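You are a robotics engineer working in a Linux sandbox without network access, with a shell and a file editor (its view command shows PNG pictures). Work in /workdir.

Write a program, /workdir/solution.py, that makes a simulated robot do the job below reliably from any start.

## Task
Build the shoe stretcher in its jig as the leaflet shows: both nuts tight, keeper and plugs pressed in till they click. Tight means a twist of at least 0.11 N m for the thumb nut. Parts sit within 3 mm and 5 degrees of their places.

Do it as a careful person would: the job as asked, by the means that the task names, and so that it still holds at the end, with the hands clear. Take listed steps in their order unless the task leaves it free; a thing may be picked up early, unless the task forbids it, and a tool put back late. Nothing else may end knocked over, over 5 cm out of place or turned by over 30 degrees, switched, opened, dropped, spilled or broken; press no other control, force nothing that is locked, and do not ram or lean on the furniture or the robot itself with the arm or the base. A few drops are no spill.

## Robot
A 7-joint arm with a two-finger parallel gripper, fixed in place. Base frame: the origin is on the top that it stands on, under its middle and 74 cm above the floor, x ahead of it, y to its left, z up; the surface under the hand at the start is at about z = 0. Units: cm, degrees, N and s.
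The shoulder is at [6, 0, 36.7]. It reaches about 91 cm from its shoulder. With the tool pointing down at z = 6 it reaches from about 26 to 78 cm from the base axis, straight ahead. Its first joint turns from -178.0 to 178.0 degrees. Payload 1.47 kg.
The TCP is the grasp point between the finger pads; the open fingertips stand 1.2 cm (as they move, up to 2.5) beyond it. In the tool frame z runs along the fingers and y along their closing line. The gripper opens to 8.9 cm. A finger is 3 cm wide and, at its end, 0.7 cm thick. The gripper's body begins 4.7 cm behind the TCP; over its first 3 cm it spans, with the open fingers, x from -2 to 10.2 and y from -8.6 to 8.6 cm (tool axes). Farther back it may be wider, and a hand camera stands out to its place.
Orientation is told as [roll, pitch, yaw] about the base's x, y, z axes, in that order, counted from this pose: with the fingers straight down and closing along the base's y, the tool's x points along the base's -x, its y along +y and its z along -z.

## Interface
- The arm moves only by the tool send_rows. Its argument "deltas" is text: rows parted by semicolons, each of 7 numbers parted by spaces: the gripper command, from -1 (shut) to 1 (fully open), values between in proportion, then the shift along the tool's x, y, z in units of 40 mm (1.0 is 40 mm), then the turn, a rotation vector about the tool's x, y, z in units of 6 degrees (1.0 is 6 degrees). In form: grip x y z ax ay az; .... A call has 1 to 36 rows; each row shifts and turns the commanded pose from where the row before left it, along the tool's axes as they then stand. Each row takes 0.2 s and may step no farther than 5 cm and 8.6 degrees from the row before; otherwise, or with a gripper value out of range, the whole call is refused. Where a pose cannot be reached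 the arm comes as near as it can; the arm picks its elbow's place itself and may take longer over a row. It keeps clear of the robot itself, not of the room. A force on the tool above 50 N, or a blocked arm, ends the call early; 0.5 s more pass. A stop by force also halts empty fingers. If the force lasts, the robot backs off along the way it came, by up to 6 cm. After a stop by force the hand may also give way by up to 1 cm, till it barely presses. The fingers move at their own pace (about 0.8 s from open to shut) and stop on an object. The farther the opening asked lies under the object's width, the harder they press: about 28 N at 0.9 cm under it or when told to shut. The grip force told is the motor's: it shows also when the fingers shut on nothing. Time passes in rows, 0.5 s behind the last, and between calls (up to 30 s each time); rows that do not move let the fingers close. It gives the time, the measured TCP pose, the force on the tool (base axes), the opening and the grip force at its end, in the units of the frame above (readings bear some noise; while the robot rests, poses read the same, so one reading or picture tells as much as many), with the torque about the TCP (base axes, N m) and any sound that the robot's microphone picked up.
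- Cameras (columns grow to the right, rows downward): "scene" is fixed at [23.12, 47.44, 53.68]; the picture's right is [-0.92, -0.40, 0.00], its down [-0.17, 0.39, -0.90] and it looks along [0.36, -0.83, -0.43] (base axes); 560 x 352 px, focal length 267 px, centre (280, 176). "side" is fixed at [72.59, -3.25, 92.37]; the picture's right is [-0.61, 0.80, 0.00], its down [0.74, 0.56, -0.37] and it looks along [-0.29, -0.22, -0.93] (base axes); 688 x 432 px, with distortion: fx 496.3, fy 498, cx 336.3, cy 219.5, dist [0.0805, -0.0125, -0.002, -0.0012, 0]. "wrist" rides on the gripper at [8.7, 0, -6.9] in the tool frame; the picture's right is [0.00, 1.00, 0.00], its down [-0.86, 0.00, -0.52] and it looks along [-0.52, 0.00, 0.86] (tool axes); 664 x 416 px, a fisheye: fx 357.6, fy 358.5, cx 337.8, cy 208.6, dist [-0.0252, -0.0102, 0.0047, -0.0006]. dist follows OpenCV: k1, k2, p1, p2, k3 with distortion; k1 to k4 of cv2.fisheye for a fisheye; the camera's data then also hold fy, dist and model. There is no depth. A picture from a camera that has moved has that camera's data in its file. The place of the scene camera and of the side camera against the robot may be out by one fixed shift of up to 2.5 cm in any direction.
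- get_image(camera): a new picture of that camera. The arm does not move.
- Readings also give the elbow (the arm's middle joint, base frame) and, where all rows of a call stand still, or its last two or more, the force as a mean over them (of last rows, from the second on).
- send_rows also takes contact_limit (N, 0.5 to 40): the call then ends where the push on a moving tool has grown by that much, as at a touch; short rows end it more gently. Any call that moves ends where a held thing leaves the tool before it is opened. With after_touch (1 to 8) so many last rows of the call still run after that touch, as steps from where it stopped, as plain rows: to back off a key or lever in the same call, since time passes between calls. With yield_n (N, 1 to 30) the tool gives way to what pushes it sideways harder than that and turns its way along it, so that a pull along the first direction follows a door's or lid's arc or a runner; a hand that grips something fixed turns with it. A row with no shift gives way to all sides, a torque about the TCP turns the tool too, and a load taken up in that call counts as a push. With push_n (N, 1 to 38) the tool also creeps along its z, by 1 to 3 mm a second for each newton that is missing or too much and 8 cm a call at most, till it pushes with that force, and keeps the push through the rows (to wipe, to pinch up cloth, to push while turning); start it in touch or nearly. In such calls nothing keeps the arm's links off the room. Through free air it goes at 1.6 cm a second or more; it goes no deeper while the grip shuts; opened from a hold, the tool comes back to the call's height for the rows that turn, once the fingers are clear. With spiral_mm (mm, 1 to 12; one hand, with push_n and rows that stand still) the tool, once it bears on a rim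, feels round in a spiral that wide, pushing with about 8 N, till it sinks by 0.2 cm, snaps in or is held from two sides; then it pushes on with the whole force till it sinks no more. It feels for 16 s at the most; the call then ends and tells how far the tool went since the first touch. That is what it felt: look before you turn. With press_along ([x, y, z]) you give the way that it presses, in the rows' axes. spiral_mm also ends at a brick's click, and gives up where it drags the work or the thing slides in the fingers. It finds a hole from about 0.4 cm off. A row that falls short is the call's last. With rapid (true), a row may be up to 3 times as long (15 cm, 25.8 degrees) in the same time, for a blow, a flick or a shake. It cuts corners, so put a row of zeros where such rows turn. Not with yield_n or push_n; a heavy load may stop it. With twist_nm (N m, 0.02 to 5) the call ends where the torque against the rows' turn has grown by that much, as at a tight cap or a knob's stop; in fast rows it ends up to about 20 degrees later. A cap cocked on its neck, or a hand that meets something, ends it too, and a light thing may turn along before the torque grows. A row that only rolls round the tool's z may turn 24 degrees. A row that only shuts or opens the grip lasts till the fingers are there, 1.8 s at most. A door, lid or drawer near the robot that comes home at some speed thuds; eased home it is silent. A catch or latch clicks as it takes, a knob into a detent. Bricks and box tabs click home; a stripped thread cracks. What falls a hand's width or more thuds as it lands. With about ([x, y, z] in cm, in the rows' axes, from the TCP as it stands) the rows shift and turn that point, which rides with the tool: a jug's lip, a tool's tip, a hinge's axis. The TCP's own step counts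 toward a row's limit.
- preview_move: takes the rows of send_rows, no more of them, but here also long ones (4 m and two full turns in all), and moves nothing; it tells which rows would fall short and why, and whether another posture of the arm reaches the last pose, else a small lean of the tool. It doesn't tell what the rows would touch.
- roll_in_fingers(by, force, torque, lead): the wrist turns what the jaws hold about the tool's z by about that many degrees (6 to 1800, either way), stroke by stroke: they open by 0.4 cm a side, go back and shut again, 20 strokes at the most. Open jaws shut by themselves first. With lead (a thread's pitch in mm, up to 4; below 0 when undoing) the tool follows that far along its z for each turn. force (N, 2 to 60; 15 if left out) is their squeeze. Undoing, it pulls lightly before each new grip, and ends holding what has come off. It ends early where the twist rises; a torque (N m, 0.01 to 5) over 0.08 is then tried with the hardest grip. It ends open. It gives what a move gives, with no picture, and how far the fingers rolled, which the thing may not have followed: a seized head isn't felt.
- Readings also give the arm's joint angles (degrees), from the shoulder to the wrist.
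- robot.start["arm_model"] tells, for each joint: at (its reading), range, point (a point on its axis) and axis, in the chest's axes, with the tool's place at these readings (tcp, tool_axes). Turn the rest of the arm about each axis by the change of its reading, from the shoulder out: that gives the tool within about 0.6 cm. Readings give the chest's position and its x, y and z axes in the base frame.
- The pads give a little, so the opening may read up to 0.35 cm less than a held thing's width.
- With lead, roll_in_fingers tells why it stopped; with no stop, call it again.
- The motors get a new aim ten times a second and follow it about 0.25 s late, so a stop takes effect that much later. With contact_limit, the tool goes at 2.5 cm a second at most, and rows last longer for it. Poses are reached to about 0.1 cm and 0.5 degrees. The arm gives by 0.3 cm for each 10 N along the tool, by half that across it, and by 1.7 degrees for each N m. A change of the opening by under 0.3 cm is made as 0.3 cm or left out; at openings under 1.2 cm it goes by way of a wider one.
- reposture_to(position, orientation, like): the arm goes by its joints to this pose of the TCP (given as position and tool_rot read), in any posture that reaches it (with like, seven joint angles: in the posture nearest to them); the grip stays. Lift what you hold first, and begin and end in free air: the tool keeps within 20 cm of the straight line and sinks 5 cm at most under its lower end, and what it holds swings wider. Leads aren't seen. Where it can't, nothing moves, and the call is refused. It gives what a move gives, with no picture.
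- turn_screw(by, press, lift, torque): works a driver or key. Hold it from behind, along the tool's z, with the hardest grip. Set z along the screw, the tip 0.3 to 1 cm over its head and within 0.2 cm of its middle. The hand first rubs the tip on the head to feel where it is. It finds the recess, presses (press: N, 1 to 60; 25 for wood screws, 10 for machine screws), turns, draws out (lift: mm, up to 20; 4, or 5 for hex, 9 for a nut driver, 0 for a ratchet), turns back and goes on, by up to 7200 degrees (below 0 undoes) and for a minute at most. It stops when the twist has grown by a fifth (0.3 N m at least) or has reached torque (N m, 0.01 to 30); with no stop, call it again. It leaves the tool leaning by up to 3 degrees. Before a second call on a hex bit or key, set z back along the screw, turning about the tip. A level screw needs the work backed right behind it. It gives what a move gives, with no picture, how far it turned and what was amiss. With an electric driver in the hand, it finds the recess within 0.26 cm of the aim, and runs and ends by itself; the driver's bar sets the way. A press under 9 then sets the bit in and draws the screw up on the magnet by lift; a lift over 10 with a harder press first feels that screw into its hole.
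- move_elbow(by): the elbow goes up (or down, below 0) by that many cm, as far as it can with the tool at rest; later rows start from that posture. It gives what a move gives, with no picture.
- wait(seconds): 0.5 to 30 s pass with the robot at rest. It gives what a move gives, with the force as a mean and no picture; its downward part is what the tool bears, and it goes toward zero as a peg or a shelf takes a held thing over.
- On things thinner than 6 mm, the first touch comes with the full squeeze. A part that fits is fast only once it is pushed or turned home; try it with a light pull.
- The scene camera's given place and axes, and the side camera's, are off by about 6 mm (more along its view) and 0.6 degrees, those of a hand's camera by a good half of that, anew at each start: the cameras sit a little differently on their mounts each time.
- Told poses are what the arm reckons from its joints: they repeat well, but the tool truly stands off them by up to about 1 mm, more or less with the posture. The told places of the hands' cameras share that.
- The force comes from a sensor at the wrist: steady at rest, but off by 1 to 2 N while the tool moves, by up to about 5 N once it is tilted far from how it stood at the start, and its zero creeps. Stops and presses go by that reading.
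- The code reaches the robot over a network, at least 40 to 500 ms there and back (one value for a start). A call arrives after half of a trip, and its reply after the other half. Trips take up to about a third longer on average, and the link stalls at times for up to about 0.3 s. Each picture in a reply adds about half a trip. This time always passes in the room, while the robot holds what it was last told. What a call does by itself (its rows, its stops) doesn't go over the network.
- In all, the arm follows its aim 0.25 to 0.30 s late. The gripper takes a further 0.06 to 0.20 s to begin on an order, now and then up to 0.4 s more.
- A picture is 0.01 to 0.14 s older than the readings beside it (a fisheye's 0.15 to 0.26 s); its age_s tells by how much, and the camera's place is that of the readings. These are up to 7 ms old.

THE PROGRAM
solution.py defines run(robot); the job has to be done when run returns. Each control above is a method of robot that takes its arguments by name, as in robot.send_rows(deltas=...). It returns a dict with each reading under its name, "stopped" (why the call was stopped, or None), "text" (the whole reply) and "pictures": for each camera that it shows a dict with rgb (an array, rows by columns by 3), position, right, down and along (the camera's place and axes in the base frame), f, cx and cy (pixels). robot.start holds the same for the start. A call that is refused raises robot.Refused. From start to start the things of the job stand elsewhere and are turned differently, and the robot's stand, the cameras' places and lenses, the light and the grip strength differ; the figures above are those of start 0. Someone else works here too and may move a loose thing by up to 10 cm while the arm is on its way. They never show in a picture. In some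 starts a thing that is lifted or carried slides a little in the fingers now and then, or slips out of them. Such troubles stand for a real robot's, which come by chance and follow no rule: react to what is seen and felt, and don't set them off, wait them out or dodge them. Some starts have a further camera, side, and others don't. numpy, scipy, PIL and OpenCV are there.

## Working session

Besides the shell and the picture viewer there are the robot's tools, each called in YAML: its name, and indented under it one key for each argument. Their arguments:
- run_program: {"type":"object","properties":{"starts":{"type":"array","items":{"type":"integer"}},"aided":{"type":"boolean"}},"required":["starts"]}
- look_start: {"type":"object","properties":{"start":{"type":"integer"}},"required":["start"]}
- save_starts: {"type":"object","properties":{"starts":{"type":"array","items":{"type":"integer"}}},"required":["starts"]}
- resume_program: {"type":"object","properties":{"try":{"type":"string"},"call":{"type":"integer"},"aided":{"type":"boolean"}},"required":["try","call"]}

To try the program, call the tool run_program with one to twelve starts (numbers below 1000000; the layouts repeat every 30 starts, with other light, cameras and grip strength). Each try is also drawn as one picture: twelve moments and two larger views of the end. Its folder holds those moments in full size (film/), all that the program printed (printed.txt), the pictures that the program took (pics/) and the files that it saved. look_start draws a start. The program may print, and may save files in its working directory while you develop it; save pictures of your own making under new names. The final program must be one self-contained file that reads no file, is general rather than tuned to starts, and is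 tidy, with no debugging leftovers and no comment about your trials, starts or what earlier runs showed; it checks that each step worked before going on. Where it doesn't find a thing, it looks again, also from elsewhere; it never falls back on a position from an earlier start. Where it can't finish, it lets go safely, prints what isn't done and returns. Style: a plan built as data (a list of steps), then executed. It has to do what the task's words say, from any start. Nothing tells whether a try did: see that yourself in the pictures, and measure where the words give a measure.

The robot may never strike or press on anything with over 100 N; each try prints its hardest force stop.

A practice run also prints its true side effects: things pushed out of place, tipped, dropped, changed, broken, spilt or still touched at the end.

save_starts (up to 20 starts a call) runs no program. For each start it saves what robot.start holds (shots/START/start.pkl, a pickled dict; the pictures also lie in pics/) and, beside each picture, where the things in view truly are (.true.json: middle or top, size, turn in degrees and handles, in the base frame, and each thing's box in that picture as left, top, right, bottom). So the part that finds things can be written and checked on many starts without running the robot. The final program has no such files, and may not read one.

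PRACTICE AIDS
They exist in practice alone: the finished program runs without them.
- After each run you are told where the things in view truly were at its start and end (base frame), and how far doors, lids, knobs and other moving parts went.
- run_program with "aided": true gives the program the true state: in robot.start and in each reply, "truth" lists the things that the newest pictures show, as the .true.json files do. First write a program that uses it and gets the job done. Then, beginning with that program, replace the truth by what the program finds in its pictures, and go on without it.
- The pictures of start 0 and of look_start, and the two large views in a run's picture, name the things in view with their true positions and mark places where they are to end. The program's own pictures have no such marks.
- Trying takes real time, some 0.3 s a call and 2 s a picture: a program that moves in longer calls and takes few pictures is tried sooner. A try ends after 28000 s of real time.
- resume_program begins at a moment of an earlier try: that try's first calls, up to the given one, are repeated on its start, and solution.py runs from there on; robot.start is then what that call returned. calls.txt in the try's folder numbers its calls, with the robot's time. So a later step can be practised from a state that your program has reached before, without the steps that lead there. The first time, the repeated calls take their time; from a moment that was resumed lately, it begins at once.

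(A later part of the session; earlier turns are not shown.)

```bash
cd /workdir/dev; cat src/80_build.py
```

```text
# ---------------------------------------------------------------- the plan

@dataclass
class Step:
    """One part to fit. `seat` gives its place from the poses of the `carriers`: the jig or earlier steps' parts.

    Heights over the seat: the part meets its guides at `entry` and is safely in them at `caught`.
    The fingers must have room at one of `drops`, the lower the better.
    """
    name: str
    shape: Shape
    carriers: tuple
    seat: callable
    finish: str
    entry: float
    caught: float
    drops: tuple = (0.0,)


def at(x, y, z):
    return lambda carrier: flat(*apply(carrier, (x, y, z)), yaw_of(carrier))


def spindle_seat(left, right, heel):
    middle = (apply(left, TOES[1].holes[1]) + apply(right, TOES[-1].holes[1])) / 2
    ahead = middle - heel[:3, 3]
    return flat(*middle[:2], POCKET_FLOOR + 3.38, math.atan2(ahead[1], ahead[0])) @ flat(-9.97, 0)


def link_seat(left, right):
    a, b = apply(left, (5.55, -0.5, 2.78)), apply(right, (5.55, 0.5, 2.78))
    return flat(*(a + b) / 2, math.atan2(b[0] - a[0], a[1] - b[1]))


JIG, LEFT, RIGHT, BACK = 'jig', 'left toe half', 'right toe half', 'heel block'
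PLAN = [
    Step(LEFT, TOES[1], (JIG,), at(6.75, 2.7, POCKET_FLOOR), 'lay', 0.4, 0.24),
    Step(RIGHT, TOES[-1], (JIG,), at(6.75, -2.7, POCKET_FLOOR), 'lay', 0.4, 0.24),
    Step(BACK, HEEL, (JIG,), at(-12.78, 0, POCKET_FLOOR), 'lay', 0.4, 0.24),
    Step('spindle', SPINDLE, (LEFT, RIGHT, BACK), spindle_seat, 'lay', 2.7, 0.35),
    Step('keeper', KEEPER, (BACK,), at(0.9, 0, 3.72), 'press', 0.95, 0.7, (-0.08, 0.4)),
    Step('toe link', LINK, (LEFT, RIGHT), link_seat, 'lay', 1.55, 0.9, (0.4,)),
    Step('left nut', NUT, (LEFT,), at(5.55, -0.5, 3.18), 'screw', 1.15, 0.75, (0.35,)),
    Step('right nut', NUT, (RIGHT,), at(5.55, 0.5, 3.18), 'screw', 1.15, 0.75, (0.35,)),
    Step('left instep plug', PLUG, (LEFT,), at(-3.03, -0.49, 3.3), 'press', 0.9, 0.72, (-0.14, 0.35)),
    Step('right instep plug', PLUG, (RIGHT,), at(-3.03, 0.49, 3.3), 'press', 0.9, 0.72, (-0.14, 0.35)),
    Step('left front plug', PLUG, (LEFT,), at(2.17, -0.1, 1.9), 'press', 0.9, 0.72, (-0.14, 0.35)),
    Step('right front plug', PLUG, (RIGHT,), at(2.17, 0.1, 1.9), 'press', 0.9, 0.72, (-0.14, 0.35)),
]
ATTEMPTS = 7
TAPS = box(*[np.linspace(-0.48, 0.48, 25)] * 2, [0])
TAP_PUSH, TAP_REACH = 11.0, 0.12
HELD_PUSH, HARDEST_PUSH = 30.0, 44.0
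NUT_TORQUE, NUT_LEAD, NUT_TRAVEL = 0.18, 0.75, 0.45
KNOB_DOWN = pose((-5.85, 0, 1.95), turn(Y * rad(-12))) @ flat(5.85, 0)  # from the spindle's seat: its rod just over the heel


# ---------------------------------------------------------------- handling things

def squared(held, grip):
    """A thing's pose in the tool's frame once the jaws have centred it and turned it square to them."""
    if grip.around is None:
        across = held[:3, :3] @ grip.across
        swing = np.cross(across, Y * np.sign(across[1]))
    else:
        around = held[:3, :3] @ grip.around
        swing = np.cross(around, unit(around * (1, 0, 1)))
    centre = apply(held, grip.centre)
    return pose(centre * (1, 0, 1), turn(swing)) @ shifted(held, -centre)


class Handler:
    """Picks things up and sets them down. `held` is the pose of `thing` in the tool's frame."""

    def __init__(self, robot):
        self.hand = Hand(robot)
        self.scout = Scout(self.hand)
        self.thing = self.grasp = self.held = None
        self.troubled = []

    @property
    def bench(self):
        return self.scout.bench

    def troubles_at(self, thing):
        return sum(np.linalg.norm(thing.middle - point) < 1.5 for point in self.troubled)

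    def take(self, thing, grasp):
        hand, shape, self.thing, self.grasp = self.hand, thing.shape, thing, grasp
        hand.travel(shifted(grasp.pick, Z * 3.0), grasp.q_pick, self.bench.heights(), grasp.opening)
        seen, agreed = fit(shape, thing.pose, [hand.look()], np.r_[0.06, 0.06, 0.02, 0.002, 0.002, 0.005], (0.3, 0.2, 0.12))
        if agreed < 0.3 and not self.troubles_at(thing):
            raise Trouble('the %s is no longer where it was' % shape.name)
        if agreed >= 0.3:
            grasp.pick, thing.pose = seen @ inv(thing.pose) @ grasp.pick, seen
        hand.follow([shifted(grasp.pick, Z * 1.5)], 1.0)
        if not hand.follow([grasp.pick], 0.5, contact_limit=6) and gap(hand.pose, grasp.pick)[0] > 0.3:
            raise Trouble('the fingers do not come down round the %s' % shape.name)
        hand.set_opening(0)
        if not -0.55 < hand.opening - grasp.grip.width < 0.25:
            hand.set_opening(grasp.opening)
            raise Trouble('the fingers missed the %s' % shape.name)
        self.held = squared(inv(hand.pose) @ thing.pose, grasp.grip)
        hand.load, hand.gripped = apply(self.held, shape.points), hand.opening
        hand.rise(2.0, 1.0)

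    def look_in_hand(self):
        """Measures the held thing, which may have slid in the fingers; gives the picture, with the thing left out."""
        view, shape = self.hand.look(), self.thing.shape
        swing = 0.005 if shape.size > 3.5 else 0.03
        firm, slid = (fit(shape, view.hand @ self.held, [view], spread, reaches, view.hand[:3, :3]) for spread, reaches in (
            (np.r_[0.05, 0.02, 0.05, 0.003, swing, 0.003], (0.3, 0.2, 0.12)),
            (np.r_[0.25, 0.02, 0.4, 0.003, 0.2, 0.003], (0.9, 0.6, 0.4, 0.3, 0.2, 0.12))))
        T = slid[0] if slid[1] > firm[1] + 0.1 else firm[0]
        self.held = inv(view.hand) @ T
        self.hand.load = apply(self.held, shape.points)
        view.cover([apply(T, piece) for piece, _ in shape.pieces])
        return view

    def let_go(self, opening):
        self.thing.pose = self.hand.pose @ self.held
        self.hand.set_opening(opening)

    def set_down(self, put, q, opening):
        self.hand.travel(shifted(put, Z * 1.8), q, self.bench.heights(self.thing))
        self.hand.touch(shifted(put, -Z * 0.25), 4)
        self.let_go(opening)
        self.hand.rise(3.0)

    def put_aside(self, thing, next_grasp=None, waiting=()):
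        """Lays a freshly measured thing on the free table, more upright if it can, and so that `next_grasp` is a good one.

        If it can't be taken, it is slid into the open, or its nearest neighbour is laid aside in its stead.
        """
        chain, heights, now = self.hand.chain, self.bench.heights(thing), np.degrees(tilt_of(thing.pose))
        for tilt in [tilt for tilt in thing.shape.lays if tilt < now - 20] + [min(thing.shape.rests, key=lambda rest: abs(rest - now))]:
            goals, choices = lay_bys(self.bench, thing, tilt, chain.shoulder), []
            while len(goals) and len(choices) < 7:
                grasp = choose_grasp(chain, heights, thing, goals, rough=True)
                if grasp is None:
                    break
                goal = grasp.put @ inv(grasp.pick) @ thing.pose
                later = getattr(next_grasp(goal), 'cost', 99.0) if next_grasp and tilt < 60 else 0.0
                choices.append((grasp.cost + later, grasp))
                axis = 2 if thing.shape.round else 0
                goals = goals[(goals[:, :3, axis] @ goal[:3, axis] < 0.95) & (later > 2.0)]
            if choices:
                grasp = min(choices, key=lambda choice: choice[0])[1]
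                self.take(thing, grasp)
                self.set_down(grasp.put, grasp.q_put, grasp.release)
                return
        if self.nudge(thing):
            return
        apart = {other: other.distance(np.concatenate(thing.pieces())).min() for other in self.bench.movable(thing, *waiting)}
        if min(apart.values(), default=np.inf) > 16:
            raise Trouble('no way to take the %s' % thing.shape.name)
        other = min(apart, key=apart.get)
        if self.scout.inspect(other):
            self.put_aside(other, waiting=(thing, *waiting))

    def nudge(self, thing):
        """Slides a hemmed-in small thing into the open with the shut fingertips; tells whether there is a way to."""
        hand, bench, self.thing = self.hand, self.bench, thing
        push = thing.shape.size < 3.5 and choose_nudge(hand.chain, bench.heights(thing), thing, yaw_of(bench.jig))
        if push:
            tool, q, shift = push
            hand.travel(shifted(tool, Z * 3.0), q, bench.heights(), 0.0)
            if not hand.touch(tool, 6, 0.5) or gap(hand.pose, tool)[0] < 0.3:
                hand.touch(shifted(hand.aim, shift), 10, 0.5)
            thing.pose = shifted(thing.pose, (hand.pose - tool)[:3, 3] * (1, 1, 0))
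            hand.follow([shifted(hand.aim, -0.3 * unit(shift))])
            hand.rise(3.0)
        return bool(push)

    def free_hand(self):
        """Puts what the hand holds back where it came from, or else down where it is, and lifts the hand."""
        hand = self.hand
        try:
            hand.rise(3.5)
            if hand.gripped:
                self.set_down(self.grasp.pick, self.grasp.q_pick, self.grasp.opening)
        except Trouble:
            if hand.gripped:
                hand.gripped = 0.0
                hand.touch(shifted(hand.aim, -Z * hand.aim[2, 3]), 4)
                self.let_go(hand.opening + 0.8)
                hand.rise(3.5)

    def recover(self):
        """After a trouble: frees the hand, forgets where the thing in work was, and looks round there and where it happened."""
        places = [self.hand.pose[:3, 3] * (1, 1, 0)]
        self.free_hand()
        bench, thing, self.thing = self.bench, self.thing, None
        if thing and thing in bench.things and not thing.fitted:
            self.troubled.append(thing.middle)
            bench.things.remove(thing)
            places = np.array([thing.middle * (1, 1, 0)] + places)
            for spot in places[thinned(places, 8.0)]:
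                views = self.scout.pictures(spot, 2, (30, 36, 43), (25, 15, 35, 45))
                bench.notice_big(views)
                bench.notice_small(views, spot, 12)


# ---------------------------------------------------------------- doing the steps

class Builder(Handler):
    """Carries out the plan's steps. `fitted` holds each step's part from when it is in its guides."""

    def __init__(self, robot):
        super().__init__(robot)
        self.fitted = {}

    def seat(self, step):
        return step.seat(*(self.bench.jig if name == JIG else self.fitted[name].pose for name in step.carriers))

    def remeasure(self, names, views, shift):
        """Refines the poses of the jig or of wooden parts in their pockets, which may have moved by about `shift`."""
        for name in names:
            if name == JIG:
                self.bench.jig = fit_jig(views, self.bench.jig, (0.2, 0.12))
            else:
                part = self.fitted[name]
                T = fit(self.bench.exposed(part), part.pose, views, shift * np.r_[1, 1, 0.7, 1e-3, 1e-3, 0.06], (0.3, 0.2, 0.12))[0]
                part.pose = flat(*T[:2, 3], POCKET_FLOOR, yaw_of(T))

    def grasp_for(self, step, thing, *ignored):
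        heights, goals = self.bench.heights(thing, *ignored), equivalents(step.shape, self.seat(step))
        grasps = [choose_grasp(self.hand.chain, heights, thing, goals, drop=drop, lean=rad(40)) for drop in step.drops]
        return min(filter(None, grasps), key=lambda grasp: grasp.cost + 1.5 * grasp.drop, default=None)

    def litter(self, step):
        """Loose parts that are in a step's way: all that lie on the jig while the big parts go in, later those on the seat."""
        seat = Thing(step.shape, self.seat(step))
        return [thing for thing in self.bench.on_jig() if thing.shape is not step.shape and self.troubles_at(thing) < 2
                and (step.shape.size > 3.5 or seat.distance(thing.middle) < thing.shape.size)]

    def prepare(self, step):
        """Clears what is in the way and brings the step's part where it can be taken; gives the part and the grasp."""
        for _ in range(12):
            litter = self.litter(step)
            if litter:
                if self.scout.inspect(litter[0]) and litter[0] in self.litter(step):
                    self.put_aside(litter[0])
                continue
            thing = self.scout.find(step.shape, lambda things: min(things, key=self.troubles_at))
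            if self.troubles_at(thing) % 3 == 2 and thing.shape is not LINK and self.nudge(thing):
                continue
            grasp = self.grasp_for(step, thing)
            if grasp:
                return thing, grasp
            others = self.bench.movable(thing)
            grasp = self.grasp_for(step, thing, *others)
            if grasp:
                points = apply(np.array([grasp.pick, grasp.put]), np.r_[finger_points(grasp.opening), body_points(grasp.opening)])
                other = min(others, key=lambda other: other.distance(points.reshape(-1, 3)).min())
                if self.scout.inspect(other):
                    self.put_aside(other, waiting=(thing,))
            else:
                self.put_aside(thing, lambda goal: self.grasp_for(step, Thing(thing.shape, goal), thing))
        raise Trouble('the %s cannot be got at' % step.name)

    def slide_in(self, step, put):
        """Lowers a big part, and feels round with it if it stops short; tells whether it is in its guides."""
        hand = self.hand
        hand.touch(shifted(put, -Z * 0.25))
        if hand.pose[2, 3] - put[2, 3] > step.caught:
            hand.feel_round()
        return hand.pose[2, 3] - put[2, 3] < step.caught + 0.05

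    def tap_in(self, step, put):
        """Pushes a small part down at the likeliest spot round its place, then at the next, till it sinks into its guides."""
        hand, touches, ends = self.hand, [], []
        nearby = np.linalg.norm(TAPS[:, None] - TAPS, axis=2) < TAP_REACH + 0.03
        sunk, safe = 0.0, step.caught - 0.1
        for _ in range(12):
            chance = np.exp(-0.5 * (TAPS ** 2).sum(1) / 0.16 ** 2)
            for end in ends:
                chance[np.linalg.norm((TAPS - end)[:, :2], axis=1) < TAP_REACH] *= 10 if end[2] < sunk else 0.1
            spot = shifted(put, TAPS[(nearby @ chance).argmax()])
            hand.follow([shifted(spot, Z * (max(touches, default=step.entry) + 0.4))], 0.5)
            hand.touch(shifted(spot, -Z * 0.25), step=0.15)
            touches.append(hand.pose[2, 3] - put[2, 3])
            if not safe < touches[-1] < step.entry + 0.5:
                return touches[-1] <= safe
            ends.append(hand.bear_down(TAP_PUSH, put[2, 3] + safe)[1] - put[:3, 3])
            sunk = max(np.percentile(touches, 70) - 0.55 * (step.entry - step.caught), safe)
            if ends[-1][2] < sunk or hand.clicked:
                return True
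            hand.rise(0.5)
        return False

    def way_in(self, step, put):
        """Tool poses down to just over a part's guides. A knob that belongs under the robot's plate comes in low, from the side."""
        if step.shape is SPINDLE and under_plate(apply(put, self.hand.load)):
            seat = put @ self.held
            low = seat @ KNOB_DOWN @ inv(self.held)
            for aside in (shifted(low, side * length * seat[:3, 1]) for length in range(3, 20) for side in (1, -1)):
                if not under_plate(apply(aside, self.hand.load), 2.5):
                    return [shifted(aside, Z * 1.5), aside, low, shifted(put, Z * 1.3)]
        return [shifted(put, Z * (step.entry + over)) for over in (1.7, 1.0, 0.45)]

    def insert(self, step):
        """Brings the held part into its guides; gives the tool's pose for the part in its seat."""
        hand = self.hand
        hand.travel(self.way_in(step, self.grasp.put)[0], self.grasp.q_put, self.bench.heights(self.thing))
        for _ in range(3):
            self.remeasure(step.carriers, [self.look_in_hand()], 0.08)
            put = nearest_like(step.shape, self.seat(step), hand.pose @ self.held) @ inv(self.held)
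            if gap(put, self.grasp.put)[1] > rad(25):
                raise Trouble('the %s has turned in the fingers' % step.name)
            way = self.way_in(step, put)
            hand.follow(way[1:], 0.7, rad(3))
            if (self.slide_in if step.shape.size > 3.5 else self.tap_in)(step, put):
                return put
            hand.rise(0.6)
            hand.follow(way[::-1], 1.0, rad(3))
        raise Trouble('the %s does not go into its place' % step.name)

    def place(self, step):
        """Fetches a step's part and leaves it in its guides, pressed in if that is asked and the fingers have room."""
        self.take(*self.prepare(step))
        put = self.insert(step)
        if step.finish == 'press':
            self.hand.bear_down(HELD_PUSH, put[2, 3] + self.grasp.drop - 0.02)
        self.let_go(self.grasp.release)
        self.thing.fitted, self.fitted[step.name] = True, self.thing
        self.thing.home = step.finish == 'lay' or step.finish == 'press' and self.hand.clicked
        self.hand.rise(3.0)

    def press(self, step, part):
        """Presses a part that stands in its holes with the shut fingertips; tells whether it is felt to be home."""
        hand, seat = self.hand, self.seat(step)
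        top = np.r_[part.middle[:2], seat[2, 3] + step.shape.points[:, 2].max()]
        tool, q = choose_push(hand.chain, self.bench.heights(part), top, seat[:3, 1])
        hand.travel(shifted(tool, Z * 2.4), q, self.bench.heights())
        hand.set_opening(0)
        hand.touch(shifted(tool, -Z * 0.35))
        part.presses, home = part.presses + 1, False
        if hand.pose[2, 3] - tool[2, 3] < step.entry + 0.05:
            load, reached = hand.bear_down(HARDEST_PUSH, tool[2, 3] - 0.4)
            home = hand.clicked or load > HARDEST_PUSH - 5 and reached[2] - tool[2, 3] < 0.12
        hand.rise(3.0)
        return home

    def screw(self, step, part):
        """Runs a nut that stands on its stud down, and tells whether it is tight."""
        hand, seat, grip = self.hand, self.seat(step), NUT.grips[0]
        height = np.clip(part.middle[2] - 0.5 - seat[2, 3], 0, NUT_TRAVEL)
        point = np.r_[part.middle[:2], seat[2, 3] + 0.2 + tip_depth(grip.width)]
        tools = pose(point, hand_axes(HEADINGS))
        q, costs = arm_cost(hand.chain, tools, grip.width, self.bench.heights())
        best = (costs + abs(q[:, 6])).argmin()
        hand.travel(shifted(tools[best], Z * 3.0), q[best], self.bench.heights(), grip.width + 1.2)
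        stops = 0
        for _ in range(7):
            upright = pose(point + Z * height, hand_axes(yaw_of(hand.pose @ pose(rotation=DOWN))))
            hand.follow([upright], 0.5, contact_limit=6)
            rolled, tight = hand.roll(720, NUT_TORQUE, NUT_LEAD)
            height = max(height - 0.1 * NUT_LEAD * rolled / 360, 0)
            stops = stops + 1 if tight and rolled < 30 else int(tight)
            if stops == 2 or not (rolled or tight):
                break
        hand.rise(3.0)
        hand.unwind()
        return stops == 2

    def in_seat(self, step, like, views):
        """Measures a step's part near its seat: its pose, the seat's, whether it is in its guides, and whether it is down."""
        self.remeasure([name for name in step.carriers if name != JIG], views, 0.15)
        shape, big = step.shape, step.shape.size > 3.5
        seat = nearest_like(shape, self.seat(step), like)
        T, agreed = fit(shape, seat, views, np.r_[0.5, 0.5, 0.5, [0.02 if big else 0.1] * 3])
        off = apply(T, shape.centre) - apply(seat, shape.centre)
        return T, seat, agreed > 0.45 and np.linalg.norm(off[:2]) < 0.3 and gap(T, seat)[1] < rad(4 if big else 12), off[2] < 0.27

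    def check(self, step):
        """Looks at a step's part, and raises Trouble unless it is home in its seat."""
        part, views = self.fitted[step.name], []
        for distances, slants in (((18, 22, 27), (35, 25, 45)), ((24, 28, 32), (45, 20, 55))):
            views += self.scout.pictures(part.middle, 2, np.add(distances, step.shape.size / 2), slants)
            T, seat, guided, down = self.in_seat(step, part.pose, views)
            if guided and down and part.home:
                part.pose = flat(*T[:2, 3], POCKET_FLOOR, yaw_of(T)) if step.shape in LEAST_SCORE else seat
                return
            if guided and not part.home:
                break
        if part.home and step.finish != 'lay' and not guided:
            return
        part.pose, part.home, self.thing = T, False, part
        if not guided or step.finish == 'lay' or part.presses >= 2:
            part.fitted, part.presses = False, 0
            del self.fitted[step.name]
        raise Trouble('the %s is not home' % step.name)

    def adopt(self, step):
        """Looks whether a missing part already stands in its guides; if so, notes it as fitted."""
        seat = self.seat(step)
        views = self.scout.pictures(apply(seat, step.shape.centre), 3, np.add((20, 24, 28), step.shape.size / 2), (35, 25, 45))
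        T, _, guided, _ = self.in_seat(step, seat, views)
        if guided:
            self.fitted[step.name] = Thing(step.shape, T, fitted=True, home=step.finish == 'lay')
            self.bench.things.append(self.fitted[step.name])
        return guided

    def do(self, step):
        try:
            if step.name not in self.fitted:
                self.place(step)
        except Missing:
            if not self.adopt(step):
                raise
        part = self.fitted[step.name]
        if not part.home:
            part.home = {'press': self.press, 'screw': self.screw}[step.finish](step, part)
        self.check(step)

    def persist(self, action):
        """Tries an action until it works; gives the last trouble if it never does."""
        for _ in range(ATTEMPTS):
            try:
                return action()
            except (Trouble, self.hand.robot.Refused) as trouble:
                last = trouble
            with suppress(Trouble, self.hand.robot.Refused):
                self.recover()
        return last


def run(robot):
    builder, left = Builder(robot), list(PLAN)
    trouble = builder.persist(builder.scout.survey)
    while left and not trouble:
        trouble = builder.persist(lambda: builder.do(left[0]))
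        left = left if trouble else left[1:]
    builder.free_hand()
    builder.hand.rise(6.0)
    if trouble:
        print('Stopped: %s. Not done: %s.' % (trouble, ', '.join(step.name for step in left)))
    else:
        print('The shoe stretcher is built.')
```

```bash
cd /workdir/dev; cat src/00_head.py src/10_arm.py src/35_shapes.py src/40_space.py
```

```text
"""Builds the shoe stretcher in its jig. Units: cm, N and, inside the program, radians."""
import math
from contextlib import suppress
from dataclasses import dataclass, field, replace
from functools import cached_property

import cv2
import numpy as np
from scipy import ndimage
from scipy.optimize import least_squares
from scipy.spatial import ConvexHull
from scipy.spatial.transform import Rotation

X, Y, Z = np.eye(3)
DOWN = np.diag([-1.0, 1.0, -1.0])
rad = np.radians


class Trouble(Exception):
    """A step did not work as planned."""


class Missing(Trouble):
    """A part is nowhere to be seen."""


def unit(v):
    v = np.asarray(v, float)
    return v / np.maximum(np.linalg.norm(v, axis=-1, keepdims=True), 1e-12)


def turn(rotvec):
    return Rotation.from_rotvec(rotvec).as_matrix()


def turn_of(matrix):
    return Rotation.from_matrix(matrix).as_rotvec()


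def wrap(angle):
    return (angle + np.pi) % (2 * np.pi) - np.pi


def pose(position=(0, 0, 0), rotation=np.eye(3)):
    """A 4 x 4 pose, or a stack of them."""
    position, rotation = np.asarray(position, float), np.asarray(rotation, float)
    out = np.zeros(np.broadcast_shapes(position.shape[:-1], rotation.shape[:-2]) + (4, 4))
    out[..., :3, :3], out[..., :3, 3], out[..., 3, 3] = rotation, position, 1.0
    return out


def flat(x, y, z=0.0, yaw=0.0):
    return pose((x, y, z), turn(Z * yaw))


def inv(T):
    back = np.swapaxes(T[..., :3, :3], -1, -2)
    return pose(-(back @ T[..., :3, 3:])[..., 0], back)


def apply(T, points):
    return np.asarray(points, float) @ np.swapaxes(T[..., :3, :3], -1, -2) + (
        T[:3, 3] if T.ndim == 2 else T[..., None, :3, 3])


def shifted(T, by):
    return pose(T[..., :3, 3] + by, T[..., :3, :3])


def yaw_of(T):
    return np.arctan2(T[..., 1, 0], T[..., 0, 0])


def tilt_of(T):
    return np.arccos(np.clip(T[..., 2, 2], -1, 1))


def gap(A, B):
    """Distance and angle between two poses."""
    return np.linalg.norm(A[:3, 3] - B[:3, 3]), np.linalg.norm(turn_of(A[:3, :3].T @ B[:3, :3]))


def between(A, B, share):
    """Poses on the straight way from A to B."""
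    share = np.asarray(share, float)[:, None]
    return pose(A[:3, 3] + share * (B[:3, 3] - A[:3, 3]), A[:3, :3] @ turn(share * turn_of(A[:3, :3].T @ B[:3, :3])))


def hand_axes(yaw, pitch=0.0, roll=0.0):
    """Tool axes: fingers down, pitched (above 0 lifts the camera), rolled, then turned about the vertical."""
    yaw, pitch, roll = (np.asarray(a, float)[..., None] for a in (yaw, pitch, roll))
    return turn(yaw * Z) @ turn(roll * X) @ turn(pitch * Y) @ DOWN


def box(x, y, z):
    return np.array([(a, b, c) for a in x for b in y for c in z], float)


def ring(radius, z, count=16, at=(0, 0)):
    angle = np.arange(count) * 2 * np.pi / count
    return np.c_[at[0] + radius * np.cos(angle), at[1] + radius * np.sin(angle), np.full(count, z)]


def prism(polygon, low, high):
    return np.array([(x, y, z) for z in (low, high) for x, y in np.asarray(polygon)[:, :2]], float)


def turned(*levels, count=20, at=(0, 0)):
    """A round piece about an upright axis, from (radius, z) pairs."""
    return np.concatenate([ring(radius * 1.005, z, count, at) for radius, z in levels])


# ---------------------------------------------------------------- the arm

FULL_OPENING = 8.89
PLATE = ((-13.7, 13.9), (-13.0, 21.7), (7.3, 10.1))
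CAMERA_MOUNT = pose((8.65, 0, -6.87), [[0, -0.8563, -0.5165], [1, 0, 0], [0, -0.5165, 0.8563]])


def tip_depth(opening):
    """How far the fingertips stand beyond the TCP at an opening."""
    swing = np.arcsin(0.6448 - (FULL_OPENING - opening) / 11.0)
    return 5.5 * np.cos(swing) - 3.0


class Chain:
    """The arm's kinematics, for many postures at a time."""

    def __init__(self, start):
        model = start['arm_model']
        chest = np.array(start['chest position'], float)
        self.rest = rad(model['at'])
        self.low, self.high = rad(model['range']).T
        self.points = np.array(model['point']) + chest
        self.axes = unit(model['axis'])
        self.tool = pose(np.array(model['tcp']) + chest, turn(turn_of(np.array(model['tool_axes']).T)))
        self.shoulder = self.points[0]
        self.cross = np.array([np.cross(np.eye(3), a) for a in self.axes])

    def forward(self, q):
        """Tool poses, and the joints' points and axes."""
        R, t = np.broadcast_to(np.eye(3), (len(q), 3, 3)), np.zeros((len(q), 3))
        points, axes = np.empty((len(q), 7, 3)), np.empty((len(q), 7, 3))
        sin, cos = np.sin(q - self.rest), np.cos(q - self.rest)
        for j, K in enumerate(self.cross):
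            points[:, j], axes[:, j] = R @ self.points[j] + t, R @ self.axes[j]
            R = R @ (np.eye(3) + sin[:, j, None, None] * K + (1 - cos[:, j, None, None]) * (K @ K))
            t = points[:, j] - R @ self.points[j]
        return pose(t, R) @ self.tool, points, axes

    def azimuth(self, T):
        return np.arctan2(T[..., 1, 3] - self.shoulder[1], T[..., 0, 3] - self.shoulder[0])

    def solve(self, goals, seed=None, rounds=24):
        """Elbow-up postures for tool poses, and whether each is reached with room to spare in the joints."""
        if seed is None:
            wrist = shifted(goals, -20 * goals[:, :3, 2])
            q = np.tile(rad([0, 20, 0, 120, 0, 45, 0]), (len(goals), 1))
            q[:, 0] = self.azimuth(wrist)
            q[:, 6] = wrap(q[:, 0] - np.arctan2(-goals[:, 0, 1], goals[:, 1, 1]) + np.pi)
        else:
            q = np.array(np.broadcast_to(seed, (len(goals), 7)))
        damping = np.diag([1, 1, 40, 1, 1, 1, 1]) * 1.5
        for _ in range(rounds):
            T, points, axes = self.forward(q)
            miss = np.c_[goals[:, :3, 3] - T[:, :3, 3], 20 * turn_of(goals[:, :3, :3] @ np.swapaxes(T[:, :3, :3], 1, 2))]
            Jt = np.concatenate([np.cross(axes, T[:, None, :3, 3] - points), 20 * axes], 2)
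            pull = (Jt @ miss[..., None])[..., 0]
            pull[:, 2] -= 0.3 * damping[2, 2] * q[:, 2]
            step = np.linalg.solve(Jt @ np.swapaxes(Jt, 1, 2) + damping, pull[..., None])[..., 0]
            q = q + step * np.minimum(1, 0.5 / np.maximum(abs(step).max(1, keepdims=True), 1e-9))
            q[:, 6] = wrap(q[:, 6])
            q[:, :6] = np.clip(q[:, :6], np.maximum(self.low, rad([-175, -116, -175, 30, -175, -95, -175]))[:6], self.high[:6])
        spare = np.minimum(q - self.low, self.high - q)
        return q, (np.linalg.norm(miss, axis=1) < 0.15) & (spare.min(1) > rad(6)) & (q[:, 1] > rad(-18))


# ---------------------------------------------------------------- the things' shapes

@dataclass
class Grip:
    """A place to pinch a thing. The jaws close along `across`, or in any direction square to `around`.

    The fingertips reach one of `depths` beyond the centre. A `rough` grip only serves to shift the thing.
    """
    centre: tuple
    width: float
    pieces: tuple
    across: np.ndarray = None
    around: np.ndarray = None
    depths: tuple = (0.6, 0.4, 0.25)
    rough: float = 0.0


@dataclass(eq=False)
class Shape:
    """Convex pieces with the colour that outlines them, dark holes that face up, and points of known colour.

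    `rests` are the tilts at which it may be found lying, `lays` those at which it is best let go on the way to upright.
    """
    name: str
    pieces: list
    centre: tuple
    holes: np.ndarray = field(default_factory=lambda: np.zeros((0, 3)))
    samples: list = field(default_factory=list)
    grips: list = field(default_factory=list)
    creases: list = field(default_factory=list)
    rests: tuple = (0,)
    lays: tuple = (0,)
    round: bool = False
    alike: list = field(default_factory=lambda: [np.eye(4)])

    def __post_init__(self):
        self.centre, self.holes = np.array(self.centre, float), np.array(self.holes, float)
        self.points = np.concatenate([piece for piece, _ in self.pieces])
        self.size = np.linalg.norm(self.points - self.centre, axis=1).max()
        self.colour = self.pieces[0][1]

    @cached_property
    def faces(self):
        """The face planes of each piece."""
        return [np.unique(ConvexHull(piece).equations.round(4), axis=0) for piece, _ in self.pieces]


HALF_TURNS = [np.eye(4), flat(0, 0, 0, np.pi)]


def lying(*levels, count=16):
    """A round piece about the x axis, from (radius, x) pairs."""
    return turned(*levels, count=count)[:, [2, 0, 1]]


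def toe_shape(side):
    """A toe half; its rounded side faces side * y."""
    def section(x, top):
        width = np.interp(x, [-8.25, 0.5, 2.1, 3.7, 4.7, 5.7, 6.75, 7.45, 8.25], [2.6, 3.55, 3.6, 3.47, 3.29, 2.95, 2.35, 1.66, 0.4])
        return [(x, side * (y - 1.8), z) for y, z in
                [(0, 0), (width, 0), (width, top - 1.2), (0.88 * width, top - 0.35), (0.62 * width, top), (0, top)]]

    def loft(*stations):
        return np.concatenate([section(x, top) for x, top in stations]), None

    mirror = np.array([1, side, 1])
    stud = np.array([5.55, -0.5, 0]) * mirror
    top = np.r_[box((-7.6, -5.4), (-1.3, -0.2), [2.6]), box((-4.1, -1.9), (-1.3, 0), [4.0]), box((1.2, 3.4, 4.6), (-1.3, 0.6), [2.6])]
    return Shape('toe half', [loft((-8.25, 2.6), (0.5, 2.6), (2.1, 2.6), (3.7, 2.6), (4.7, 2.6), (5.7, 2.6), (6.95, 2.6), (8.25, 1.8)),
                              loft((-4.75, 4.0), (-1.35, 4.0), (0.75, 2.6)),
                              (turned((0.21, 2.6), (0.21, 4.3), count=8, at=stud), 'steel')],
                 (-0.7, -0.2 * side, 1.5), np.array([(-3.03, -0.49, 4.07), (-6.43, -0.59, 2.67), (2.17, -0.1, 2.67)]) * mirror,
                 [(top * mirror, 'wood', 1.0)],
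                 [Grip((2.0, 0, 1.25), 3.6, (0, 1), across=Y),
                  Grip((-2.6, -0.15 * side, 1.6), 3.3, (0, 1), across=Y, rough=0.3),
                  Grip((-6.0, -0.35 * side, 1.3), 3.0, (0, 1), across=Y, rough=1.5),
                  Grip(stud + Z * 3.6, 0.42, (2,), around=Z, rough=3.0)]
                 + [Grip((x, y * side, 1.4), width, (0, 1), across=turn(X * rad(roll)) @ Y, rough=4 + abs(roll) / 5)
                    for x, y, width in ((-6.0, -0.35, 3.25), (2.0, 0, 3.85)) for roll in (-20, -10, 10, 20)])


def heel_shape():
    back = ring(2.7, 0, 24)[6:19]
    top = box((-1.3, -0.2, 2.1), (-1.9, -1.1, 1.1, 1.9), [4.5])
    return Shape('heel block', [(prism(np.r_[back, [(2.7, -2.7, 0), (2.7, 2.7, 0)]], 0, 4.55), None)], (0.3, 0, 2.2),
                 [(0.9, 1.6, 4.57), (0.9, -1.6, 4.57)],
                 [(top, 'wood', 1.2), (box((3.3, 3.8), (-2, -1, 1, 2), [4.5]), 'wood', -0.3),
                  (box((-1.5, -0.5, 0.5, 1.5), [0], [4.5]), 'spot', 0.3)],
                 [Grip((1.0, 0, 3.0), 5.4, (0,), across=Y, depths=(1.2, 0.4)),
                  Grip((0, 0, 2.2), 5.4, (0,), across=X, depths=(1.0, 0.4)),
                  Grip((-0.4, 0, 2.6), 5.4, (0,), across=Y, depths=(0.8, 0.4), rough=2.0)]
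                 + [Grip((0, y, 2.6), 5.4, (0,), across=X, depths=(0.8, 0.4), rough=3.0) for y in (-0.8, 0.8)])


def spindle_shape():
    yoke = np.array([(8.0, -0.85), (9.25, -2.9), (10.8, -2.9), (10.8, 2.9), (9.25, 2.9), (8.0, 0.85)])
    cuts = np.r_[np.linspace(-7.7, 0.3, 5), np.linspace(1.4, 8.0, 5)]
    rod = [(lying((0.41, a), (0.41, b), count=12), 'steel') for a, b in zip(cuts, cuts[1:]) if b != 1.4]
    pins = [(turned((0.27, -0.6), (0.27, -1.2), (0.17, -1.45), count=8, at=(9.9, y)), None) for y in (-2.1, 2.1)]
    return Shape('spindle', [(lying((0.95, -10.8), (1.25, -10.5), (1.25, -8.6), (0.7, -7.7)), 'red'),
                             (lying((1.48, 0.35), (1.48, 1.35), count=20), 'brass'), (prism(yoke, 0.6, 0.6), 'steel'),
                             (prism(yoke, -0.6, 0.55), None)] + rod + pins, (0.85, 0, 0),
                 samples=[(box([-9.4], [0], [0]), 'red', 1.0), (box([0.85], (-0.9, 0, 0.9), [0]), 'brass', 1.5),
                          (box((-6, -4, -2, 3, 5, 7), [0], [0]), 'steel', 1.0), (box((9.3, 10.3), (-2.2, -1, 1, 2.2), [0.6]), 'steel', 1.0)],
                 grips=[Grip((x, 0, 0), 1.0, tuple(range(4, 12)), around=X, depths=(0.9, 0.5), rough=max(0, -0.3 * x))
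                        for x in (3.3, 4.8, -1.7, -3.5, -5.3)])


def link_shape():
    end = ring(0.9, 0, 20)[:11]
    outline = np.r_[end + 2.2 * Y, -end - 2.2 * Y]
    return Shape('toe link', [(prism(outline, 0.3, 0.4), 'steel'), (prism(outline, 0, 0.3), None)], (0, 0, 0.2),
                 [(0, 2.2, 0.36), (0, -2.2, 0.36)], alike=HALF_TURNS,
                 grips=[Grip((0, 0, 0.2), 1.8, (0, 1), across=X, depths=(0.45, 0.3, 0.06, -0.1)),
                        Grip((0, 0, 0.2), 6.2, (0, 1), across=Y, depths=(0.45, 0.3, 0.06, -0.1), rough=1.0)])


TOES = {side: toe_shape(side) for side in (1, -1)}
HEEL, SPINDLE, LINK = heel_shape(), spindle_shape(), link_shape()
KEEPER = Shape('keeper', [(box((-0.88, 0.88), (-2.26, 2.26), (0.94, 1.63)), 'brass')]
               + [(turned((0.27, 0.94), (0.27, 0.25), (0.12, 0), count=10, at=(0, y)), 'brass') for y in (-1.6, 1.6)],
               (0, 0, 1.25), creases=[box((-0.88, 0.88), (-2.26, 2.26), [z])[[0, 1, 3, 2]] for z in (0.94, 1.63)],
               rests=(0, 53, 90, 180), lays=(0, 53, 90, 100, 108), alike=HALF_TURNS,
               grips=[Grip((0, 0, 1.28), 1.8, (0, 1, 2), across=X, depths=(0.5, 0.35, 0.22, 0, -0.15)),
                      Grip((0, 0, 1.28), 4.6, (0, 1, 2), across=Y, depths=(0.5, 0.35, 0.22, 0, -0.15))])
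NUT = Shape('thumb nut', [(turned((0.76, 0), (0.85, 0.09), (0.85, 0.91), (0.76, 1.0)), 'brass')], (0, 0, 0.5), [(0, 0, 1.0)],
            creases=[ring(r, z, 20) for r in (0.8, 0.27) for z in (0, 1.0)], rests=(0, 90), lays=(0, 20, 40), round=True,
            alike=[np.eye(4), pose(Z, DOWN)], grips=[Grip((0, 0, 0.5), 1.7, (0,), around=Z, depths=(0.3, 0.15, 0.55, 0, -0.15))])
PLUG = Shape('plug', [(turned((0.93, 0.93), (0.92, 1.66), (0.66, 1.9), (0.05, 2.0)), 'black'),
                      (turned((0.28, 0.93), (0.28, 0.3), (0.15, 0), count=10), 'black')], (0, 0, 1.35),
             creases=[ring(0.93, 0.93, 20), ring(0.92, 1.66, 20)], rests=(0, 51, 93, 143, 171, 180), lays=(0, 51, 91, 100), round=True,
             grips=[Grip((0, 0, 1.3), 1.86, (0, 1), around=Z, depths=(0.5, 0.3, 0.18, 0, -0.15))])
SPACER, KNURLED_NUT, SLEEVE = (Shape(name, [(turned((radius, 0), (radius, top)), colour)], (0, 0, top / 2), round=True)
                               for name, radius, top, colour in [('spacer', 1.35, 1.35, 'brass'), ('knurled nut', 1.7, 1.4, 'black'),
                                                                 ('sleeve', 2.8, 5.0, 'red')])
BOARD = Shape('parts board', [(box((-21.75, 21.75), (-6.75, 6.75), (0.75, 0.8)), 'wood')]
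              + [(box(x, y, (0.8, top)), None) for x, y, top in [
                  ((-19.35, -2.15), (3.8, 5.6), 2.1), ((-11.25, -9.25), (-4.7, -1.7), 2.55), ((0.65, 2.75), (-4.4, -2.0), 2.4),
                  ((8.1, 9.4), (-1.15, 1.7), 1.7), ((17.9, 19.25), (-2.05, 2.65), 2.1)]], (0, 0, 0.8),
              [(x, 4.72, 2.15) for x in (-18.55, -13.35, -8.15, -2.95)] + [(18.6, y, 2.15) for y in (-1.27, 1.93)],
              [(np.r_[box(np.arange(-21, 22, 3), (-6.1, 6.1), [0.8]), box((-21, 21), np.arange(-6, 7), [0.8])], 'wood', 1.0),
               (np.r_[box(np.arange(-21, 22, 3), (-7.6, 7.4), [0.8]), box((-22.6, 22.6), np.arange(-6, 7), [0.8])], 'wood', -1.0)])
LEAN = turn(X * rad(63))
LEAFLET = Shape('leaflet', [(box((-21, 21), (0, 9), [0]) @ LEAN.T, 'steel')], (0, 0, 0), samples=[
    (np.r_[box(np.arange(-20, 21, 2), [0.6], [0]), box((-20.4, 20.4), np.arange(1, 9), [0])] @ LEAN.T, 'steel', 1.0),
    (np.r_[box(np.arange(-20, 21, 2), [-0.6], [0]), box((-21.8, 21.8), np.arange(1, 9), [0])] @ LEAN.T, 'steel', -1.0)])


# ---------------------------------------------------------------- free space

def filled(corners, step):
    """Points on the edges and faces of a box given by its 8 corners, in the order of box()."""
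    c = corners.reshape(2, 2, 2, 3)
    counts = [max(2, math.ceil(np.linalg.norm(e - c[0, 0, 0]) / step) + 1) for e in (c[1, 0, 0], c[0, 1, 0], c[0, 0, 1])]
    share = np.stack(np.meshgrid(*(np.linspace(0, 1, n) for n in counts), indexing='ij'), -1).reshape(-1, 3)
    share = share[((share == 0) | (share == 1)).any(1)]
    weights = np.stack([1 - share, share], -1)
    return np.einsum('ni,nj,nk,ijkd->nd', weights[:, 0], weights[:, 1], weights[:, 2], c)


def finger_points(opening, narrowest=None, margin=0.1):
    """Points on the fingers, which taper to their ends, over the way that they close from `opening` to `narrowest`."""
    inner = (opening if narrowest is None else narrowest) / 2
    half, tip = opening / 2, max(tip_depth(opening), tip_depth(2 * inner))
    across, outer = (-1.5 - margin, 1.5 + margin), half + 0.7 + margin
    end = box(across, (inner, outer), (tip, tip - 1.5))
    end[[3, 7], 1] += 0.3
    points = np.r_[filled(end, 0.4), filled(box(across, (inner, outer + 0.6), (tip - 1.5, tip - 4.0)), 0.8)]
    return np.r_[points, points * (1, -1, 1)]


def body_points(opening):
    """Points on the fingers' links, the gripper's body and the camera."""
    half, tip = opening / 2, tip_depth(opening)
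    return np.concatenate([filled(box((-1.6, 1.6), (-half - 2.2, half + 2.2), (tip - 4.0, tip - 5.6)), 1.6),
                           filled(box((-2, 2), (-half - 4.2, half + 4.2), (tip - 5.9, -8.0)), 1.8),
                           filled(box((6.8, 10.4), (-2.2, 2.2), (-4.7, -10.0)), 1.8),
                           filled(box((3.0, 9.0), (-1.2, 1.2), (-8.5, -13.0)), 1.8),
                           filled(box((-3.0, 3.0), (-6.0, 6.0), (-8.0, -11.0)), 2.0)]
                          + [ring(4.8, z, 14) for z in np.arange(-11, -26, -2.5)])


BOWL = np.r_[ring(1.0, 0, 12), ring(0.87, -0.5, 10), ring(0.5, -0.87, 6), [-Z]]


def link_points(points):
    """Points on the undersides of the forearm and the wrist, from the joints' points of many postures."""
    elbow, wrist, head = points[:, 3], points[:, 5], points[:, 6]
    balls = [(elbow + (wrist - elbow) * s, 7.5) for s in np.linspace(0, 1, 6)] + [((wrist + head) / 2, 6.0)]
    return np.concatenate([centre[:, None] + radius * BOWL for centre, radius in balls], 1)


class Heights:
    """The height of whatever stands at each spot of the bench."""

    CORNER, CELL, SHAPE = np.array([-40.0, -90.0]), 0.125, (1440, 1200)

    def __init__(self, floor=0.0, cells=None):
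        self.cells = np.full(self.SHAPE, floor, np.float32) if cells is None else cells
        self.coarse = None

    def plus(self, pieces):
        heights = Heights(cells=self.cells.copy())
        for piece in pieces:
            heights.add(piece)
        return heights

    def add(self, points, top=None, sunk=False):
        """Enters a convex piece, as high as its highest point; sunk: a hollow with its floor at `top`."""
        hull = cv2.convexHull(np.float32((points[:, :2] - self.CORNER) / self.CELL))[:, 0]
        low = np.clip(np.floor(hull.min(0)).astype(int), 0, self.SHAPE[::-1])
        high = np.clip(np.ceil(hull.max(0)).astype(int) + 1, 0, self.SHAPE[::-1])
        patch = self.cells[low[1]:high[1], low[0]:high[0]]
        if patch.size:
            mask = np.zeros(patch.shape, np.uint8)
            cv2.fillConvexPoly(mask, np.int32((hull - low) * 16), 1, shift=4)
            top = points[:, 2].max() if top is None else top
            patch[mask > 0] = top if sunk else np.maximum(patch[mask > 0], top)
        self.coarse = None

    def at(self, points, wide=False):
        """Heights under points; wide: the greatest within about 1 cm."""
        cells, size = self.cells, self.CELL
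        if wide:
            if self.coarse is None:
                self.coarse = cv2.dilate(np.ascontiguousarray(cv2.dilate(cells, np.ones((5, 5)))[::4, ::4]), np.ones((3, 3)))
            cells, size = self.coarse, 4 * size
        index = np.rint((points[..., :2] - self.CORNER) / size).astype(int)
        return cells[np.clip(index[..., 1], 0, cells.shape[0] - 1), np.clip(index[..., 0], 0, cells.shape[1] - 1)]

    def room(self, points, wide=False):
        """The least height of each set of points over what is under them."""
        return (points[..., 2] - self.at(points, wide)).min(-1)


def in_sight(heights, points, eyes, start):
    """Whether nothing stands between points and eyes, from a distance `start` off the points on."""
    line = points[..., None, :] + unit(eyes - points)[..., None, :] * np.geomspace(start, 16, 40)[:, None]
    return (line[..., 2] > heights.at(line)).all(-1) & ~behind_stand(eyes, points)


SWEEP = np.array([2.2, 2.2, 1, 1.6, 1, 1, 1])  # how far each joint moves the hand, against the others
POSTURES = rad([(-170, -15, 0, 45, -170, -90, -165), (170, 80, 0, 160, 170, 110, 165)])


def joint_line(a, b, step):
    """Postures on the straight way from a to b, without a."""
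    count = max(1, math.ceil((abs(b - a) * SWEEP).max() / step))
    return a + (b - a) * np.arange(1, count + 1)[:, None] / count


def joint_way(ends, free):
    """Postures that join two ends and pass the test `free`, found by growing a tree from each; or None."""
    dice, trees = np.random.default_rng(0), [([end], [None]) for end in ends]

    def grow(tree, aim, most):
        nodes, parents = tree
        near = np.linalg.norm((np.array(nodes) - aim) * SWEEP, axis=1).argmin()
        line = joint_line(nodes[near], aim, rad(2))[:most]
        for part in np.split(line, np.arange(4, len(line), 12)):
            count = np.r_[free(part), False].argmin()
            if count:
                nodes.append(part[count - 1])
                parents.append(near)
                near = len(nodes) - 1
            if count < len(part):
                break
        return nodes[near]

    def branch(tree):
        nodes, parents = tree
        chain = [len(nodes) - 1]
        while parents[chain[-1]] is not None:
            chain.append(parents[chain[-1]])
        return [nodes[k] for k in chain]

    for count in range(1200):
        first, second = trees[count % 2], trees[1 - count % 2]
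        aim = np.clip(dice.choice(first[0]) + dice.normal(0, 0.5, 7) / SWEEP, *POSTURES)
        tip = grow(first, aim, 28)
        if tip is first[0][-1] and np.allclose(grow(second, tip, None), tip):
            nodes, way = branch(trees[0])[::-1] + branch(trees[1]), [ends[0]]
            while len(nodes) > 1:
                far = next(k for k in range(len(nodes) - 1, 0, -1) if k == 1 or free(joint_line(nodes[0], nodes[k], rad(2))).all())
                way, nodes = way + list(joint_line(nodes[0], nodes[far], rad(3))), nodes[far:]
            return np.array(way[1:])
    return None


def robot_stand():
    """The raised plate that carries the arm, the arm's own column and the post behind it."""
    return [box(*PLATE), ring(6.5, 22.0, 16, (6, 0)), ring(3.0, 44.0, 12, (6, 0)), ring(4.5, 90.0, 12, (-10, 17))]


def under_plate(points, margin=0.8):
    """Whether any of the points lies under the raised plate, or nearly."""
    low, high = np.array(PLATE).T
    return ((points[:, :2] > low[:2] - margin) & (points[:, :2] < high[:2] + margin) & (points[:, 2:] < low[2])).all(1).any()


def leaflet_steps(T):
    """Boxes that cover a leaning leaflet and its stand."""
    return [apply(T, box((-21.2, 21.2), (y - 0.15, 20), [min(27, 2 * y + 0.5)])) for y in np.arange(0, 14, 0.25)]


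# In the jig's frame: the wall behind the bench, and the things of the next job.
WALL = box((-150, 150), (43.5, 150), [200])
NEXT_JOB = [box((44.5, 95), (-5, 24), [5.5]), box((52, 95), (-8, 24), [18]), box((43, 95), (23, 50), [27])]
```

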